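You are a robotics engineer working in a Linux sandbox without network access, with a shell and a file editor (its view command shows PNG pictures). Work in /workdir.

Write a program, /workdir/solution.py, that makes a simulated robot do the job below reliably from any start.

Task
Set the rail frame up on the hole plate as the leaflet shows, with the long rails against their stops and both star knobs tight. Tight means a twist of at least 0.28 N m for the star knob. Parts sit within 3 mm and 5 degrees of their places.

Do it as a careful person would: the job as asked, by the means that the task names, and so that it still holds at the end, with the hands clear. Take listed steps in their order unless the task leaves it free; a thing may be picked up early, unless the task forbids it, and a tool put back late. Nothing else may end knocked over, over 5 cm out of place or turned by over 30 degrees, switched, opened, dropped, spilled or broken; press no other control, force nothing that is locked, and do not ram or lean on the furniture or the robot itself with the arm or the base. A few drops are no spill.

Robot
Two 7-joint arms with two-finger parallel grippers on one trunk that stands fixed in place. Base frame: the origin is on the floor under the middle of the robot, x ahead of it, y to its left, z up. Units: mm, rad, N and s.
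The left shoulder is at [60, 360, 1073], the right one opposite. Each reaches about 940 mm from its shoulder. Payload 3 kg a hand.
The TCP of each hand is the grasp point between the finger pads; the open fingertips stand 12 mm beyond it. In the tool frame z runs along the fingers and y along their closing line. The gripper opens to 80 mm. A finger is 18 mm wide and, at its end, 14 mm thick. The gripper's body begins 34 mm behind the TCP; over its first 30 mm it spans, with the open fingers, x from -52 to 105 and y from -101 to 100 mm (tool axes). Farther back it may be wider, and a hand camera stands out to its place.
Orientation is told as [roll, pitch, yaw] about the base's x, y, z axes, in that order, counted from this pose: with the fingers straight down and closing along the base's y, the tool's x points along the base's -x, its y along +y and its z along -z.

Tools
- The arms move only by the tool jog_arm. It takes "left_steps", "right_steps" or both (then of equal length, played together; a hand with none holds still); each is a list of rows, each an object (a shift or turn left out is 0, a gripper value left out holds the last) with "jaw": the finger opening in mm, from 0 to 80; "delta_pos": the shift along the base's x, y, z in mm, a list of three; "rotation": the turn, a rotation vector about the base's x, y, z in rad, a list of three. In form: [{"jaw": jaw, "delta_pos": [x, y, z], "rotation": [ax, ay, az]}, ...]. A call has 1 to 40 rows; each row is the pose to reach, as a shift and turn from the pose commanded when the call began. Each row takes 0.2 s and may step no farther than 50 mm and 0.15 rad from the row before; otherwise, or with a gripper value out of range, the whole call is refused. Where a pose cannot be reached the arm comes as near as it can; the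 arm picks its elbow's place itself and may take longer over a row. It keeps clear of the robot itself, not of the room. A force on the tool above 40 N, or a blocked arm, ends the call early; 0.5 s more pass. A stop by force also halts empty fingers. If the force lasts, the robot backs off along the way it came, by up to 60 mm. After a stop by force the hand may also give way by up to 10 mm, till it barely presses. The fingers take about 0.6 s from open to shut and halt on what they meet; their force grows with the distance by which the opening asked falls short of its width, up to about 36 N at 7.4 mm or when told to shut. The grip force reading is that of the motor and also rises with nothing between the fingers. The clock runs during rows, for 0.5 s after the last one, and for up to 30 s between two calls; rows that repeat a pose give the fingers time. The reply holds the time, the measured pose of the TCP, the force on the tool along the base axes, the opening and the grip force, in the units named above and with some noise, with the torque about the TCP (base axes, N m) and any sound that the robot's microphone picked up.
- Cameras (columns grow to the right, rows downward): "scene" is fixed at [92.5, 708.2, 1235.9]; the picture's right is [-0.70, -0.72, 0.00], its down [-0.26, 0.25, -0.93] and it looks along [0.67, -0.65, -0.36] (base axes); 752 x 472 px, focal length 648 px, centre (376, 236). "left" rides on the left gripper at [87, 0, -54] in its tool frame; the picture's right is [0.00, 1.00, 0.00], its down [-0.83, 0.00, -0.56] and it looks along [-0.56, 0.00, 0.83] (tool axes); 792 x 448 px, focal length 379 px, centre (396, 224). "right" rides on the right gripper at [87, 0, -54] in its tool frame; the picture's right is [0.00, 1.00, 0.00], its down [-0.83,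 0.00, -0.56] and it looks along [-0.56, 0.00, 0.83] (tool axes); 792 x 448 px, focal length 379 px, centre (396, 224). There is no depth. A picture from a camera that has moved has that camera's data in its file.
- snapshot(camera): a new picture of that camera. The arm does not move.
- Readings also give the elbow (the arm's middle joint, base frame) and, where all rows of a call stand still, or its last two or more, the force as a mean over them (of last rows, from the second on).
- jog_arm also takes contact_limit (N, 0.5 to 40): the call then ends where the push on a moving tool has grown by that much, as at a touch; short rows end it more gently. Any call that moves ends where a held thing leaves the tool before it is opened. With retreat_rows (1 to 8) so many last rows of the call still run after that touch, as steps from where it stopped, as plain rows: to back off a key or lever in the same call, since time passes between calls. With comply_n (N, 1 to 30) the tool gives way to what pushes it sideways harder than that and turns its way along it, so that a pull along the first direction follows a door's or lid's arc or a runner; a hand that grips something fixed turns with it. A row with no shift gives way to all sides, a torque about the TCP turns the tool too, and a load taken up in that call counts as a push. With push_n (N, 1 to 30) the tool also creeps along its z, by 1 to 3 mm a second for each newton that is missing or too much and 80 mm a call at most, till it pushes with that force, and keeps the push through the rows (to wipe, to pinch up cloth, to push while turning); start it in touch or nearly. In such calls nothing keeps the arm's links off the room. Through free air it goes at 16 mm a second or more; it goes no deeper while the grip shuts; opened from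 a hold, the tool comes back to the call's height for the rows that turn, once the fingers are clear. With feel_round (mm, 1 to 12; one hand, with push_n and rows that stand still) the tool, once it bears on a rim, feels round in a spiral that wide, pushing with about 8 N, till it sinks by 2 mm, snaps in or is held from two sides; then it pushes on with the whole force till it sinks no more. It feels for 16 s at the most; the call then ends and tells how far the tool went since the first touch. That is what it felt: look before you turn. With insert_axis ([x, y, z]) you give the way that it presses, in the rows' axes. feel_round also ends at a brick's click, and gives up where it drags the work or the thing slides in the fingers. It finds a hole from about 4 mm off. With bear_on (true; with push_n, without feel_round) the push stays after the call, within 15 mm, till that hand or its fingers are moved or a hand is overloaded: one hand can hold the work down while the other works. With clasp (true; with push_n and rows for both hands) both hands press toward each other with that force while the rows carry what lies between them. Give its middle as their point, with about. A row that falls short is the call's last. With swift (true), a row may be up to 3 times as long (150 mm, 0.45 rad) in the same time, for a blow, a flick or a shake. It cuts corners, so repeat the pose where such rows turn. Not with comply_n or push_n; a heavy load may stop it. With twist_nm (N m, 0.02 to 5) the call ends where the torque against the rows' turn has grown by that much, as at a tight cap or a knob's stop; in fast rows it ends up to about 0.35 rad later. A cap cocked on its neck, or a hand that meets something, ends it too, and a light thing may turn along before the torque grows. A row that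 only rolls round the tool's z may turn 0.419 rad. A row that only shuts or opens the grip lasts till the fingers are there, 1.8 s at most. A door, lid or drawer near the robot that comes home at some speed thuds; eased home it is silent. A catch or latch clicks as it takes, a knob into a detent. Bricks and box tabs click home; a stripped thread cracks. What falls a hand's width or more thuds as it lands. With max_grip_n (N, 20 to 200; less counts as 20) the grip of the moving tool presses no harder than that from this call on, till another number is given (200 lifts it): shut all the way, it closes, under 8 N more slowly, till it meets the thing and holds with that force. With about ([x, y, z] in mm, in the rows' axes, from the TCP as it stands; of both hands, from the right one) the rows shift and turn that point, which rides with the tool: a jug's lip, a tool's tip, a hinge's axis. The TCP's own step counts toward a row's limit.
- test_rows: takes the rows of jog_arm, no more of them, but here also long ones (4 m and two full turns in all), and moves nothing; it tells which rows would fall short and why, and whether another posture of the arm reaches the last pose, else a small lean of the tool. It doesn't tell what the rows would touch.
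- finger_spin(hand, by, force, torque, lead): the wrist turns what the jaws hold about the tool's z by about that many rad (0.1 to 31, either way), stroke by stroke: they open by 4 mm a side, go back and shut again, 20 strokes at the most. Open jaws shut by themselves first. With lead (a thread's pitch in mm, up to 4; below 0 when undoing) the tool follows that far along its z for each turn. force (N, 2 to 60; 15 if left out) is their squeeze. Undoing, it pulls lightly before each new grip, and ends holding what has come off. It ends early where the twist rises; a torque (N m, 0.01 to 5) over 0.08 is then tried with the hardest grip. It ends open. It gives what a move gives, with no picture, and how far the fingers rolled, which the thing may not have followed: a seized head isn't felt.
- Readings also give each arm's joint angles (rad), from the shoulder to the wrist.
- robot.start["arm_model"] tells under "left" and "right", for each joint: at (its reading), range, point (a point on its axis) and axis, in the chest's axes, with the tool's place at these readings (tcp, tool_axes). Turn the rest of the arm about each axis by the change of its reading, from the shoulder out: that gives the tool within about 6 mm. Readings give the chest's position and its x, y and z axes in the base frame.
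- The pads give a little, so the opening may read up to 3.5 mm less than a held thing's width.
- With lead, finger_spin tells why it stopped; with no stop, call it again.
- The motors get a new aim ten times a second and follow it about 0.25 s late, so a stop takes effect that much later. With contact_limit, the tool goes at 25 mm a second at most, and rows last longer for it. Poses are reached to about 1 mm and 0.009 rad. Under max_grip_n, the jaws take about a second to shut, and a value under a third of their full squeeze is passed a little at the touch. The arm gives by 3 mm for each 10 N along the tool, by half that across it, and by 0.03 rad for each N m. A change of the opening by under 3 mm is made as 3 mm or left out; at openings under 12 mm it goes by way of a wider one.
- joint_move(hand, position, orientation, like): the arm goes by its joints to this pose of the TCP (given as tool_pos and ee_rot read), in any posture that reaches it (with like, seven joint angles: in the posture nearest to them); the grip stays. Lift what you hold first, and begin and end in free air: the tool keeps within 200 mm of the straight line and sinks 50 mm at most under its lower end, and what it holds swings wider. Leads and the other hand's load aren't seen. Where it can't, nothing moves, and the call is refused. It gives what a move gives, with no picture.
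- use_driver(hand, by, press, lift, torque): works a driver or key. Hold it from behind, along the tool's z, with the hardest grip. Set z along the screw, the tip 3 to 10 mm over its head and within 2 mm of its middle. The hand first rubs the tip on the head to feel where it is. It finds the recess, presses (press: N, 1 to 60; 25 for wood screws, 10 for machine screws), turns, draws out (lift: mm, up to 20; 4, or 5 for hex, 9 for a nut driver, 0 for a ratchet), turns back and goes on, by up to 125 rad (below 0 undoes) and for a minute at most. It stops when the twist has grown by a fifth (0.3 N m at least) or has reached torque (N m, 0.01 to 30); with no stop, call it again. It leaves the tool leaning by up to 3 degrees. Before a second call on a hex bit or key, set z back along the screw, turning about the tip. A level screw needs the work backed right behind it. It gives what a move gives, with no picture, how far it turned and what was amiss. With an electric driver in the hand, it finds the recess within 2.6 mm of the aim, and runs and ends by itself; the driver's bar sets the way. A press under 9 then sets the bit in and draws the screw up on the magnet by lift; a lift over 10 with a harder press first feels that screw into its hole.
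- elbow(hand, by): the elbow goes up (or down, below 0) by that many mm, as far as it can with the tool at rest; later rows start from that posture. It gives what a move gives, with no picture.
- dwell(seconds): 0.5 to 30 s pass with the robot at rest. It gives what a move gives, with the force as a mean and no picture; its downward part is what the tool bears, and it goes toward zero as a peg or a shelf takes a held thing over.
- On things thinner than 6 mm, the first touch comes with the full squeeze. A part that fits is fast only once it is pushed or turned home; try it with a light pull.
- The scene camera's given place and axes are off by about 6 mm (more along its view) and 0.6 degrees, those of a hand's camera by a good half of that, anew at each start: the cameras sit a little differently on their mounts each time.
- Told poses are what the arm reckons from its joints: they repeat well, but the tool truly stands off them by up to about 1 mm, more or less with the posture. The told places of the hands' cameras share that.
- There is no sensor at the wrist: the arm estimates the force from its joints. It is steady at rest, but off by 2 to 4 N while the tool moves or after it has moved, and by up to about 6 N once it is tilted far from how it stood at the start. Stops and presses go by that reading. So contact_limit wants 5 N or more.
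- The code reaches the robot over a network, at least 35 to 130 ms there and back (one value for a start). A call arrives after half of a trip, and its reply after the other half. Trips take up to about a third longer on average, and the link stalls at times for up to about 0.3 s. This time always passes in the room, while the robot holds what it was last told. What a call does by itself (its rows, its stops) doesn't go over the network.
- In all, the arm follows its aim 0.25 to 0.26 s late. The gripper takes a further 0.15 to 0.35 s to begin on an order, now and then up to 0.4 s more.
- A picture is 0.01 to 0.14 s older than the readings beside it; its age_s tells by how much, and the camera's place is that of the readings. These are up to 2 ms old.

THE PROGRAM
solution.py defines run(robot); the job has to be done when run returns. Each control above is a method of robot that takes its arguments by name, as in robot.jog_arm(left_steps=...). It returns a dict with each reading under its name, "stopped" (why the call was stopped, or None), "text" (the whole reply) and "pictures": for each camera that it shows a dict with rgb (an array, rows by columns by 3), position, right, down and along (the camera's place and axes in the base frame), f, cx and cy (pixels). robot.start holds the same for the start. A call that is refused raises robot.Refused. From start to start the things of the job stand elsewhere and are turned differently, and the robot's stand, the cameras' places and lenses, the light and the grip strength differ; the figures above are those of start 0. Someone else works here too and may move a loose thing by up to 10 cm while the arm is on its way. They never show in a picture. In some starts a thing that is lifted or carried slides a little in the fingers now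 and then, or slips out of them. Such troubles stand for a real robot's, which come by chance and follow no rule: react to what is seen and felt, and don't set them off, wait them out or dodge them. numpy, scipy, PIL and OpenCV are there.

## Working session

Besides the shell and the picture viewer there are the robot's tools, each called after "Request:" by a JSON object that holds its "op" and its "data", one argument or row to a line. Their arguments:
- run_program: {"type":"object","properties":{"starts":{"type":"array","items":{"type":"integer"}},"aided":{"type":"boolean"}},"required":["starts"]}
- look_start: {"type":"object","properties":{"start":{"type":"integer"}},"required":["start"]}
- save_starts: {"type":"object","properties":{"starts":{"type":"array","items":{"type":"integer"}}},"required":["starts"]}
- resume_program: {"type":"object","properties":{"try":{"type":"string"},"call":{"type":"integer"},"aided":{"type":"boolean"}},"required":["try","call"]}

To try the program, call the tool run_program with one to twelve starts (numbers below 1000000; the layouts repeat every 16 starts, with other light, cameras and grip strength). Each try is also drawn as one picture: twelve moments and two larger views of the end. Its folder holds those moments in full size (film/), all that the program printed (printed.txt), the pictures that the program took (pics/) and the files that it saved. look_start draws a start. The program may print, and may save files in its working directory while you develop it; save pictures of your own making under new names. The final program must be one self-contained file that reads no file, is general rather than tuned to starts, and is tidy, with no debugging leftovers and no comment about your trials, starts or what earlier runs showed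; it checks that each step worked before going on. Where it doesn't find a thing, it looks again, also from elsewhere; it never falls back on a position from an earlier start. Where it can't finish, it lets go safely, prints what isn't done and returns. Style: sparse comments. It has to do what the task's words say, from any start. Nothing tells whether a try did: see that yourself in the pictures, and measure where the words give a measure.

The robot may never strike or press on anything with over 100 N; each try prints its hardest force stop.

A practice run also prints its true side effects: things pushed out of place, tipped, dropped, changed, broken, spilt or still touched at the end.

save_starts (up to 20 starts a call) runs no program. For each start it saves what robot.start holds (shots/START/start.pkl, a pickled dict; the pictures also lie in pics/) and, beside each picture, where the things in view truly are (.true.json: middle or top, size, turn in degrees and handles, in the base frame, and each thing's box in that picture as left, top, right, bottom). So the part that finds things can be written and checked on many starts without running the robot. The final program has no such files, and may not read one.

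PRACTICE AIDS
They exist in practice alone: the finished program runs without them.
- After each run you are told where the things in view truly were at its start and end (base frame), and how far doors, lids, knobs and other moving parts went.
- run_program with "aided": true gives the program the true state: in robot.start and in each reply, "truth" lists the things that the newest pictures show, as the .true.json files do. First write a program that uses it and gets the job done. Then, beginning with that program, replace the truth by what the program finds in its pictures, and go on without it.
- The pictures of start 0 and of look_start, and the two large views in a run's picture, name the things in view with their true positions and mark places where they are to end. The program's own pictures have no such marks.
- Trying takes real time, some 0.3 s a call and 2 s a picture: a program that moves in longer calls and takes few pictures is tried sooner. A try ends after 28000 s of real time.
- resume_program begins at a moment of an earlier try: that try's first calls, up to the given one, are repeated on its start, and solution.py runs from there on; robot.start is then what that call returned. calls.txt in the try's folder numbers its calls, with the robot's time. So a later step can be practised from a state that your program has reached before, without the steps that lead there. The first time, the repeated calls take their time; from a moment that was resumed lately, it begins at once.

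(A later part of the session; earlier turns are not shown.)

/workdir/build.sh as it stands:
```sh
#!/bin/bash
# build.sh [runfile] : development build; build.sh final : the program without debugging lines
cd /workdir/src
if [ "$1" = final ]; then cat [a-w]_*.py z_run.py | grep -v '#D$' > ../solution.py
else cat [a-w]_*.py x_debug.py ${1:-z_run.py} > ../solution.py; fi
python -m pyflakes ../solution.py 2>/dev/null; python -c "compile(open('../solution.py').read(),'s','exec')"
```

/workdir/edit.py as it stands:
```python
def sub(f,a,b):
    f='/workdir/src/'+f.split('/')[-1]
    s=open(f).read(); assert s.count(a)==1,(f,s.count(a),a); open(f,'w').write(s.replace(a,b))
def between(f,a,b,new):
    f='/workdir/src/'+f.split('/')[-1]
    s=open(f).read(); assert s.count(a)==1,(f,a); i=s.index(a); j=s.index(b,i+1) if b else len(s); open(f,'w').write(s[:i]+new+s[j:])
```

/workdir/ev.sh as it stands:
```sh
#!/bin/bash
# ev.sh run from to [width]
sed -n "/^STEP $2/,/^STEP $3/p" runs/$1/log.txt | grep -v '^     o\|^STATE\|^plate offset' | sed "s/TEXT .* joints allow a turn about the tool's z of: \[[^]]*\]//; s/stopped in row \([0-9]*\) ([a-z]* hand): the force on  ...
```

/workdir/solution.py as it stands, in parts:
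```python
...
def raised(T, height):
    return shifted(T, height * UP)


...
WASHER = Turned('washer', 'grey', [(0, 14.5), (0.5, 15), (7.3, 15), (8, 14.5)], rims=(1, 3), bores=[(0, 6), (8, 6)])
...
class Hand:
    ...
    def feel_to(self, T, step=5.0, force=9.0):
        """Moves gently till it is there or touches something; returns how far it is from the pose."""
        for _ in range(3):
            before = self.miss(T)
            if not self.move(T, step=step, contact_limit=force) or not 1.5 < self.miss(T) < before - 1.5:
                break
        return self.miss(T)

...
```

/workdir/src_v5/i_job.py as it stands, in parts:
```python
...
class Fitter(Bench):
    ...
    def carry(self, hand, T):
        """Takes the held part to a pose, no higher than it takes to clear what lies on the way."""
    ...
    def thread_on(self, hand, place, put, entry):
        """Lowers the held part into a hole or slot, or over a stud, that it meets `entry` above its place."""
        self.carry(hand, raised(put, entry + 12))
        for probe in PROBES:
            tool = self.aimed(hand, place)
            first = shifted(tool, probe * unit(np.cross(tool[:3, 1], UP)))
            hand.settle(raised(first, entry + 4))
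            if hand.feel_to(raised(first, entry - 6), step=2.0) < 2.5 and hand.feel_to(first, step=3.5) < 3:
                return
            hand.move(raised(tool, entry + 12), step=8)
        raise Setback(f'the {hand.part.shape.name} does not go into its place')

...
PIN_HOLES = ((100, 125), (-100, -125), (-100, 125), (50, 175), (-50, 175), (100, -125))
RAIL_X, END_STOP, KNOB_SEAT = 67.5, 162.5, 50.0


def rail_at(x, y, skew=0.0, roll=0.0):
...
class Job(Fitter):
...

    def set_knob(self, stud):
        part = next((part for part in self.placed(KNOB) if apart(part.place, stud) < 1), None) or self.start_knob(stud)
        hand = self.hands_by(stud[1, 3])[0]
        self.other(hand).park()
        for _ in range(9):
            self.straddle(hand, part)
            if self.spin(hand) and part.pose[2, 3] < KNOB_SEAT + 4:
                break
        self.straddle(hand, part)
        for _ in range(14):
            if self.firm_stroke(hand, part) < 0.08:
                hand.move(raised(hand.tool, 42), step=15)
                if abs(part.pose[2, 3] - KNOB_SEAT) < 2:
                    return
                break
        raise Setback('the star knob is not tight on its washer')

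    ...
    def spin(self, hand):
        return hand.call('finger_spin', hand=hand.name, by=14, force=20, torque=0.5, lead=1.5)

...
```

```bash
cd /workdir && ./ev.sh 023_start337 'far long' 'near long' 150 | tail -75; ./ev.sh 023_start343 'left washer' 'long rails still' 150 | head -70
```

```text
STEP far long rail 575
 577.4 r jog 3 [-12.12 -75.58 134.72] F [0.6, -0.9, 1.8] jaw 50.6 0.1 
 582.2 r jog 21 [-194.99 -186.24 42.62] F [0.9, -0.3, 0.8] jaw 50.6 0.1 
refind long rail [-195.3 -186.86 -27.89] [-0.22 0.01 0.05] 0.71 True
 584.0 r jog 4 c14 [-194.67 -186.92 20.14] F [-0.4, -1.2, 1.5] jaw 50.6 0.0 
 585.8 r jog 6 c9.0 [-195.47 -186.92 -0.36] F [0.7, -0.5, 2.0] jaw 50.6 0.1 
 587.7 r jog 2 [-195.47 -187.12 -0.46] F [1.1, -0.6, 1.8] jaw 39.8 24.0 
 589.3 r jog 5 [-195.07 -187.52 27.54] F [1.5, -0.4, -3.0] jaw 39.8 23.7 
 596.3 r jog 32 [ 64.92 -153.03 77.34] F [0.5, -1.0, -2.3] jaw 39.8 23.9 
grip long rail [-0. -0.08 0.75] [ 0.06 -13.36 -7.29] 0.75 0.86
 597.8 r jog 2 c14 [ 64.94 -153.1 68.45] F [-0.3, -0.9, -1.9] jaw 39.8 24.0 
 598.8 r jog 2 c14 [ 65.04 -154. 69.05] F [1.1, -0.7, -1.7] jaw 39.8 23.6 
 599.8 r jog 2 c14 [ 65.04 -153.4 68.25] F [-0.2, -0.4, -3.0] jaw 39.8 24.7 
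 601.6 r jog 6 c9.0 [ 65.34 -153.2 58.45] F [0.3, -1.1, -1.6] jaw 39.8 23.9 
 604.4 r jog 11 c9.0 [ 64.84 -153.8 28.55] F [1.2, -0.9, 1.6] jaw 39.8 23.5 
 605.8 r jog 2 [ 64.64 -154. 27.15] F [0.7, -0.5, 2.0] jaw 50.8 0.0 
 607.4 r jog 5 [ 64.84 -154.1 69.85] F [-0.4, -0.2, 0.6] jaw 50.8 0.0 
sits long rail [-0.08 0.12 1.37] 5 0.79
 608.7 r jog 3 [ 64.89 -153.61 135.01] F [0.2, -1.3, 1.4] jaw 50.8 0.1 
 611.1 r jog 9 [ 55.64 -304.71 69.41] F [0.2, -1.2, 1.7] jaw 50.8 0.0 
refind long rail [ 64.92 -154.96 0.14] [-0.14 -1.33 0.14] 0.58 False
 612.6 r jog 3 [ 55.66 -304.91 135.02] F [0.3, -0.9, 1.9] jaw 50.8 0.1 
 621.2 r jog 40 [ 35.41 -153.22 190.22] F [0.8, -0.8, 1.4] jaw 79.9 0.1 
 622.0 r jog 1 [ 35.41 -153.42 190.02] F [1.6, -1.1, 2.3] jaw 79.9 0.0 
refind clamp bar [ 29.73 -351.55 -18.06] [-0.05 0.24 -0.01] 0.81 True
refind clamp bar [ 32.69 -406.52 -17.97] [-0.08 0.17 0.04] 0.93 True
 637.5 r jog 3 [ 33.79 -216.86 135.1 ] F [0.2, -1.1, 2.1] jaw 79.9 0.0 
 639.3 r jog 5 [ 34.91 -97.18 134.7 ] F [0.0, -1.0, 1.4] jaw 79.9 0.0 
examine long rail [ 64.38 -156.62 0.77] -> [ 64.39 -155.74 0.92] axis [ 0.01 -0.02 1. ] [np.float64(0.83)] [True, True, True] False True
SETBACK the long rail could not be gripped at its end
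 648.7 r jog 40 [ 54.6 -307.46 135.29] F [-0.4, -1.5, 2.2] jaw 50.8 0.1 
 649.9 r jog 3 [ 54.5 -306.76 67.99] F [-0.6, -0.1, 1.1] jaw 50.8 0.1 
refind long rail [ 64.65 -155.48 0.96] [0.26 0.26 0.04] 0.49 False
 651.8 r jog 4 c14 [ 54.81 -307.22 46.08] F [-0.7, -1.3, 2.1] jaw 50.8 0.2 
 653.6 r jog 6 c9.0 [ 54.51 -307.02 25.68] F [1.1, -1.0, 1.4] jaw 50.8 0.0 
 655.5 r jog 2 [ 54.51 -307.02 25.78] F [1.1, -1.0, 1.7] jaw 40.0 24.5 
 659.1 r jog 15 c9.0 [ 65.69 -242.81 28.18] F [-0.7, -0.7, 0.2] jaw 39.8 23.1 
 661.3 r jog 8 c9.0 [ 67.78 -208.11 28.68] F [-0.8, -1.1, 0.5] jaw 39.8 23.3 
 664.3 r jog 12 c9.0 [ 67.66 -156.91 28.78] F [-0.1, -0.8, 1.0] jaw 39.8 23.1 
 667.2 r jog 12 c8 [ 68.46 -151.81 28.88] F [-0.8, -2.9, 0.5] jaw 39.8 23.2 TOUCH12
 668.6 r jog 2 [ 68.46 -151.81 28.88] F [1.4, -0.1, 0.2] jaw 50.8 0.2 
 670.1 r jog 5 [ 68.36 -152.11 70.78] F [-0.4, -0.6, 1.4] jaw 50.8 0.0 
end at [67.3 -0.84 0.48]
STEP near long rail 670
STEP left washer 702
 704.3 r jog 3 [ -0.47 -75.31 135.41] F [0.3, 0.1, -0.1] jaw 35.8 0.1 
 707.9 r jog 15 [ -40.27 -395.04 32.41] F [0.4, -1.7, 1.4] jaw 40.9 0.0 
refind washer [ -40.04 -395.08 -17.95] [0.13 0.31 0.07] 0.7 True
 709.8 r jog 4 c14 [ -39.88 -395.12 11.15] F [0.6, -0.6, 2.1] jaw 40.9 0.0 
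 711.6 r jog 6 c9.0 [ -39.98 -394.92 -9.05] F [-0.6, -0.6, 1.4] jaw 40.9 0.0 
 713.4 r jog 2 [ -39.98 -395.02 -9.05] F [-0.9, -0.7, 1.1] jaw 28.8 40.8 
 715.0 r jog 5 [ -40.28 -395.52 17.85] F [0.0, 0.6, 0.5] jaw 28.8 41.3 
 721.3 r jog 28 [-0.02 75.32 84.75] F [0.4, 1.0, -0.1] jaw 28.8 41.4 
grip washer [-0.13 0.02 -0.06] [ 0.44 0.98 -0. ] 0.92 0.95
 722.9 r jog 2 c14 [ 0.2 74.99 75.02] F [0.7, 0.1, 1.6] jaw 28.8 40.7 
 724.7 r jog 6 c9.0 [ 0. 75.09 66.12] F [0.1, 0.5, -0.8] jaw 28.8 40.5 
 726.6 r jog 6 c9.0 [ 0.9 74.69 56.92] F [0.0, -0.4, 1.7] jaw 28.8 41.0 TOUCH6
 727.9 r jog 3 c9.0 [ 0.7 74.89 56.82] F [-0.4, -0.4, 1.7] jaw 28.8 40.7 TOUCH3
 729.5 r jog 5 [ 0.5 74.49 83.02] F [-0.4, -0.2, 0.1] jaw 28.8 41.3 
grip washer [-0.05 0.01 0.04] [ 0.38 0. -0. ] 0.88 0.91
 731.1 r jog 2 c14 [-0.57 74.9 77.06] F [-0.3, -1.0, 0.7] jaw 28.8 41.1 
 732.1 r jog 2 c14 [ 0.63 74.4 75.66] F [0.2, -0.5, 0.8] jaw 28.8 41.1 
 733.1 r jog 2 c14 [-0.37 74.7 75.66] F [0.2, -0.7, -0.1] jaw 28.8 41.1 
 734.9 r jog 6 c9.0 [ 0.23 75.4 65.66] F [0.1, 0.1, 0.4] jaw 28.8 40.7 
 736.9 r jog 6 c9.0 [ 0.73 74.7 57.36] F [0.1, 0.5, 1.5] jaw 28.8 40.7 TOUCH6
 738.1 r jog 3 c9.0 [ 0.73 74.8 57.36] F [-0.2, 1.1, 1.2] jaw 28.8 41.0 TOUCH3
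 739.7 r jog 5 [ 0.53 74.5 82.96] F [0.5, 0.4, 0.8] jaw 28.8 41.2 
grip washer [-0.02 -0. 0.02] [ 0.4 0.23 -0. ] 0.89 0.92
 741.3 r jog 2 c14 [-1.66 75.19 76.62] F [1.5, 0.8, 1.7] jaw 28.8 41.4 
 743.3 r jog 7 c9.0 [-0.66 74.89 65.22] F [1.3, 1.0, 0.1] jaw 28.8 41.3 
 745.3 r jog 6 c9.0 [-0.36 75.69 57.12] F [-0.7, -0.1, 2.3] jaw 28.8 40.7 TOUCH6
 746.5 r jog 3 c9.0 [-0.26 75.79 57.02] F [-2.1, -0.3, 10.6] jaw 28.8 41.2 
 748.1 r jog 5 [-0.76 74.29 77.72] F [0.3, -0.9, -0.5] jaw 28.8 40.5 
grip washer [-0. 0.01 0. ] [ 0.18 -0.04 -0. ] 0.91 0.94
 749.6 r jog 2 c14 [ 0.7 75.22 76.27] F [-0.2, -0.2, 0.0] jaw 28.8 41.1 
 750.6 r jog 2 c14 [ 1.6 74.52 75.17] F [0.3, -0.1, -0.2] jaw 28.8 41.1 
 752.5 r jog 6 c9.0 [ 1.9 74.52 71.97] F [-0.3, 0.0, 0.8] jaw 28.8 40.9 TOUCH6
 754.2 r jog 5 c9.0 [ 2.1 74.82 71.97] F [-0.7, 0.2, 0.7] jaw 28.8 40.8 TOUCH5
 755.4 r jog 3 [ 0.3 74.82 83.77] F [-0.1, -0.6, 0.4] jaw 28.8 41.0 
grip washer [ 0. 0.01 -0.02] [ 0.39 -0.14 0. ] 0.91 0.94
 757.0 r jog 2 c14 [-3.06 74.54 75.54] F [0.2, 0.1, 0.1] jaw 28.8 40.7 
 758.8 r jog 6 c9.0 [-1.76 75.24 71.94] F [-1.2, -0.9, 8.1] jaw 28.8 40.5 
 760.1 r jog 3 [-0.66 74.05 77.54] F [-0.9, 0.4, -0.3] jaw 28.8 41.0 
grip washer [-0.01 0. 0.01] [0.39 0.03 0. ] 0.89 0.92
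 761.5 r jog 2 c14 [ 2.35 75.26 76.56] F [-0.7, -0.6, 1.0] jaw 28.8 40.9 
 763.6 r jog 7 c9.0 [ 3.05 75.26 72.06] F [-0.4, 0.0, 2.1] jaw 28.8 40.8 TOUCH7
 765.2 r jog 5 c9.0 [ 3.35 75.46 72.06] F [-1.2, 0.2, 10.3] jaw 28.8 41.0 
 766.5 r jog 3 [-0.75 74.46 77.26] F [-0.9, 0.8, 0.0] jaw 28.8 40.8 
SETBACK the washer does not go into its place
 773.3 r jog 28 [ -39.92 -395.08 16.06] F [-0.5, 0.6, -0.4] jaw 28.8 40.8 
grip washer [-0.11 -0.02 0.11] [-0.11 -0.68 0. ] 0.88 0.91
 776.1 r jog 9 c7 [ -40.68 -394.96 -9.08] F [-1.6, -0.4, 1.5] jaw 28.8 40.6 
 777.4 r jog 2 [ -40.68 -394.96 -8.98] F [-1.8, -1.1, 0.9] jaw 40.9 0.0 
 779.0 r jog 5 [ -40.58 -395.26 33.02] F [-1.1, -0.3, 0.2] jaw 40.9 0.1 
refind washer [ -40.39 -394.63 -17.97] [-0.35 0.45 -0.01] 0.68 True
 780.2 r jog 2 [ -39.92 -394.14 32.95] F [-1.0, -0.9, -0.4] jaw 40.9 0.0 
refind washer [ -40.43 -394.77 -17.91] [-0.04 -0.14 0.06] 0.73 True
 782.1 r jog 4 c14 [ -40.4 -394.68 11.41] F [-0.5, 0.3, 0.3] jaw 40.9 0.0 
 783.9 r jog 6 c9.0 [ -40.8 -395.28 -9.09] F [0.7, -0.2, 1.1] jaw 40.9 0.1 
 785.3 r jog 2 [ -40.8 -395.18 -9.09] F [0.8, 0.1, 0.6] jaw 29.0 41.3 
 787.0 r jog 5 [ -41. -394.98 17.21] F [0.2, -0.8, 1.1] jaw 28.8 40.7 
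 793.2 r jog 28 [ 0.26 75.36 84.51] F [-0.1, 0.2, 0.2] jaw 29.0 41.2 
grip washer [-0.05 -0.03 0.16] [ 1.81 -0.66 0.01] 0.92 0.95
 794.8 r jog 2 c14 [ 0.3 74.71 75.35] F [-0.3, 0.4, -0.3] jaw 28.8 41.1 
 796.6 r jog 6 c9.0 [ 0.2 74.81 66.35] F [-1.4, 1.0, 0.5] jaw 28.8 41.1 
 798.5 r jog 6 c9.0 [-0.1 74.51 50.75] F [1.0, 1.3, 1.2] jaw 28.8 41.1 
 799.7 r jog 2 [-0. 74.51 50.75] F [0.9, 1.1, 1.4] jaw 40.9 0.1 
 801.3 r jog 5 [ 0.2 74.91 91.95] F [-0.6, 1.7, -0.4] jaw 40.9 0.0 
sits washer [-0.2 -0.44 -0.4 ] 0 0.47
STEP right washer 801
 803.7 r jog 2 [ 0.36 75.03 135.87] F [0.7, -0.2, 1.4] jaw 40.9 0.1 
 807.8 r jog 17 [ -36.56 -340.81 32.67] F [0.3, -0.5, -0.5] jaw 40.9 0.1 
refind washer [ -36.17 -340.28 -18.03] [-0.03 0.33 0.04] 0.71 True
 809.6 r jog 4 c14 [ -35.63 -340.38 10.86] F [-0.1, -1.4, 1.7] jaw 40.9 0.1 
```

View /workdir/runs/023_start337/film.png

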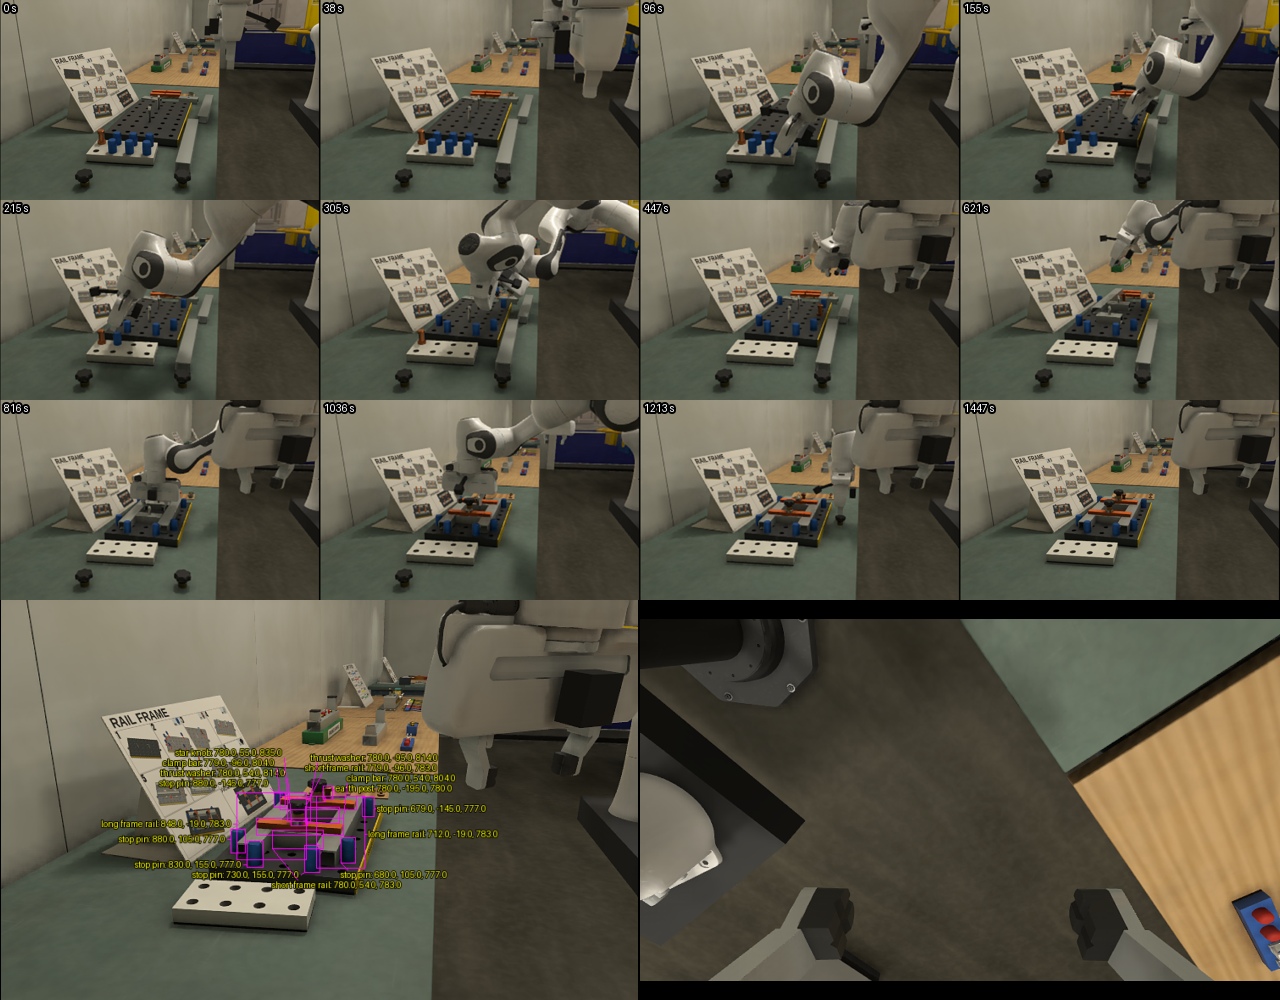

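```bash
cd /workdir && for r in runs/023_*; do echo "${r#runs/} stops: $(grep -c 'stopped: the twist at the wrist rose to the torque' $r/log.txt) other: $(grep 'fingers rolled' $r/log.txt | grep 'stopped' | grep -vc 'rose to the torque')"; done; ./ev.sh 023_start334 'right star' 'the last' 130 | tail -24;  ./ev.sh 023_start341 'right star' 'the last' 130 | tail -14
```

```text
023_start332 stops: 2 other: 0
023_start333 stops: 2 other: 0
023_start334 stops: 2 other: 0
023_start335 stops: 2 other: 0
023_start336 stops: 2 other: 0
023_start337 stops: 2 other: 0
023_start338 stops: 2 other: 0
023_start339 stops: 2 other: 0
023_start340 stops: 2 other: 0
023_start341 stops: 2 other: 0
023_start342 stops: 2 other: 0
023_start343 stops: 2 other: 0
knob [ 0.47 -74.56 52.35] 0.247 0.69 [0.21 0.27 0. ]
 1114.0 r jog 17 [ -0.81 -74.18 82.85] F [-1.6, 2.6, -0.2] jaw 61.5 0.0 
 1115.0 r jog 2 c9.0 [ 0.39 -75.58 80.75] F [-1.9, 2.7, 0.9] jaw 61.5 0.1 
 1166.1 r fin 0 {'by': 14, 'force': 20, 'torque': 0.5, 'lead': 1.5} [ -0.01 -74.88 79.05] F [-3.2, 0.4, -0.4] jaw 61.5 0.0 the twi
 TEXT fingers rolled: 10.193 | strokes: 6 | stopped: the twist at the wrist rose to the torque asked for
knob [ 0.11 -74.71 50.13] -0.109 0.67 [0. 0. 0.]
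 1168.1 r jog 6 [ 0.1 -75.02 79.27] F [-0.6, 3.6, 1.0] jaw 61.5 0.0 
 1169.0 r jog 2 c9.0 [ -0. -74.92 78.97] F [-1.6, 1.6, 0.7] jaw 61.5 0.1 
 1171.3 r jog 2 {'max_grip_n': 200} [ -0.1 -75.12 78.67] F [2.0, 1.2, 0.6] jaw 40.2 28.2 
 1174.8 r jog 15 [ -0.1 -74.72 78.67] F [-1.1, 0.5, 1.5] jaw 40.4 27.7 
 twist [-0.22, -0.17, 0.6]
 1176.0 r jog 2 [ -0.1 -74.72 78.67] F [0.0, 1.5, 1.2] jaw 62.2 0.0 
knob [ 0.32 -74.38 49.97] -0.201 0.73 [0.19 0.39 0. ]
 1178.8 r jog 10 [ -0.52 -75.16 79.29] F [-1.6, 1.5, -2.8] jaw 62.2 0.0 
 1179.7 r jog 2 c9.0 [ 0.58 -74.56 78.69] F [-1.4, -1.0, -0.3] jaw 62.2 0.0 
 1181.6 r jog 2 {'max_grip_n': 200} [ 0.28 -74.46 78.59] F [-1.8, -1.9, -0.5] jaw 40.2 28.1 
 1185.2 r jog 15 [ 0.28 -74.66 78.59] F [-1.7, 0.2, -1.7] jaw 40.6 28.1 
 twist [-0.04, -0.45, 0.33]
 1186.5 r jog 2 [ 0.28 -74.66 78.59] F [-2.7, 1.0, -1.0] jaw 61.6 0.0 
knob [ 0.18 -74.5 49.94] -0.214 0.64 [0.32 0.28 0. ]
 1188.7 r jog 7 [ 0.7 -74.88 79.11] F [-1.9, 0.8, -1.1] jaw 61.6 0.1 
 1189.7 r jog 2 c9.0 [ 0.6 -74.88 78.81] F [-1.9, 0.8, -1.1] jaw 61.6 0.1 
 1191.2 r jog 5 [ -0.3 -74.98 120.61] F [-2.6, 1.6, 0.0] jaw 61.6 0.0 
STEP the last check 1191
 twist [-0.03, -0.08, 0.57]
 1232.8 r jog 2 [ 0.36 -74.73 79. ] F [-1.0, 0.3, -0.8] jaw 62.2 0.1 
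knob [ 0.13 -75. 49.8 ] 0.313 0.69 [-0.05 -0.08 0. ]
 1235.2 r jog 7 [ 0.24 -74.48 78.66] F [-1.4, 0.5, -0.8] jaw 62.2 0.1 
 1236.2 r jog 2 c9.0 [ -0.26 -75.28 78.56] F [-1.7, 0.5, -0.3] jaw 62.2 0.1 
 1238.2 r jog 2 {'max_grip_n': 200} [ -0.36 -75.18 78.56] F [-0.5, 0.3, -0.3] jaw 40.5 24.4 
 1241.8 r jog 15 [ 0.14 -74.98 78.46] F [-0.4, 0.1, -0.8] jaw 40.8 23.7 
 twist [0.14, -0.24, 0.32]
 1243.3 r jog 2 [ 0.14 -75.08 78.46] F [-1.8, 0.3, -1.1] jaw 61.5 0.2 
knob [ -0.1 -75.09 49.92] 0.303 0.72 [-0.27 -0.2 0. ]
 1246.5 r jog 11 [ -0.15 -75.67 78.48] F [-2.2, 0.0, -0.8] jaw 61.5 0.0 
 1247.6 r jog 2 c9.0 [ 0.25 -74.97 78.58] F [-2.1, -0.3, -0.4] jaw 61.5 0.1 
 1249.2 r jog 5 [ -0.55 -75.17 121.58] F [-0.9, 0.5, 0.8] jaw 61.5 0.1 
STEP the last check 1249
```

```bash
cd /workdir && cat > tmp/e.py <<'EOF'
import sys; sys.path.insert(0,'/workdir')
from edit import *
sub('i_job.py','''that it meets `entry` above its place."""
        self.carry(hand, raised(put, entry + 12))
''','''that it meets `entry` above its place.

        A fingertip may meet the bar under a washer, which then slides down the rest of the stud by itself.
        """
        slack = 7.5 if hand.part.shape is WASHER else 3
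        self.carry(hand, raised(put, entry + 12))
''')
sub('i_job.py',"hand.feel_to(first, step=3.5) < 3:","hand.feel_to(first, step=3.5) < slack:")
sub('i_job.py','''    def set_knob(self, stud):
''','''    def set_knob(self, stud):
        """Runs a knob down till its twist ends the spin, then turns it with the hardest grip till it stands."""
''')
sub('i_job.py',"torque=0.5, lead=1.5","torque=KNOB_TWIST, lead=1.5")
sub('i_job.py',"RAIL_X, END_STOP, KNOB_SEAT = 67.5, 162.5, 50.0\n","RAIL_X, END_STOP, KNOB_SEAT = 67.5, 162.5, 50.0\nKNOB_TWIST = 0.5  # N m, well over the 0.28 that counts as tight\n")
EOF
python tmp/e.py; ./build.sh final; python lint.py; tail -22 solution.py; grep -n 'note(\|overlay(\|open(\|pickle\|truth' solution.py
```

```text
arg unused flanks eye
                if hand.part or action is Hand.park:
                    try:
                        action(hand)
                    except (Trouble, hand.robot.Refused) as trouble:
                        print(f'While clearing away: {trouble}.')

    def lower_and_open(self, hand):
        hand.feel_to(raised(hand.tool, TABLE - hand.tool[2, 3]))
        self.let_go(hand)


def run(robot):
    job = Job(robot)
    steps = job.steps()
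    try:
        while steps:
            job.persist(*steps[0][1:])
            steps.pop(0)
        print('The rail frame is set up, and both star knobs are tight.')
    except (Trouble, robot.Refused) as trouble:
        print(f'Stopped: {trouble}. Not done: {", ".join(step[0] for step in steps)}.')
    job.stand_down()
1757:    def lower_and_open(self, hand):
```

```bash
cd /workdir && ./build.sh y_t.py && rm -rf src_v5 && cp -r src src_v5
```

```text
(no output)
```

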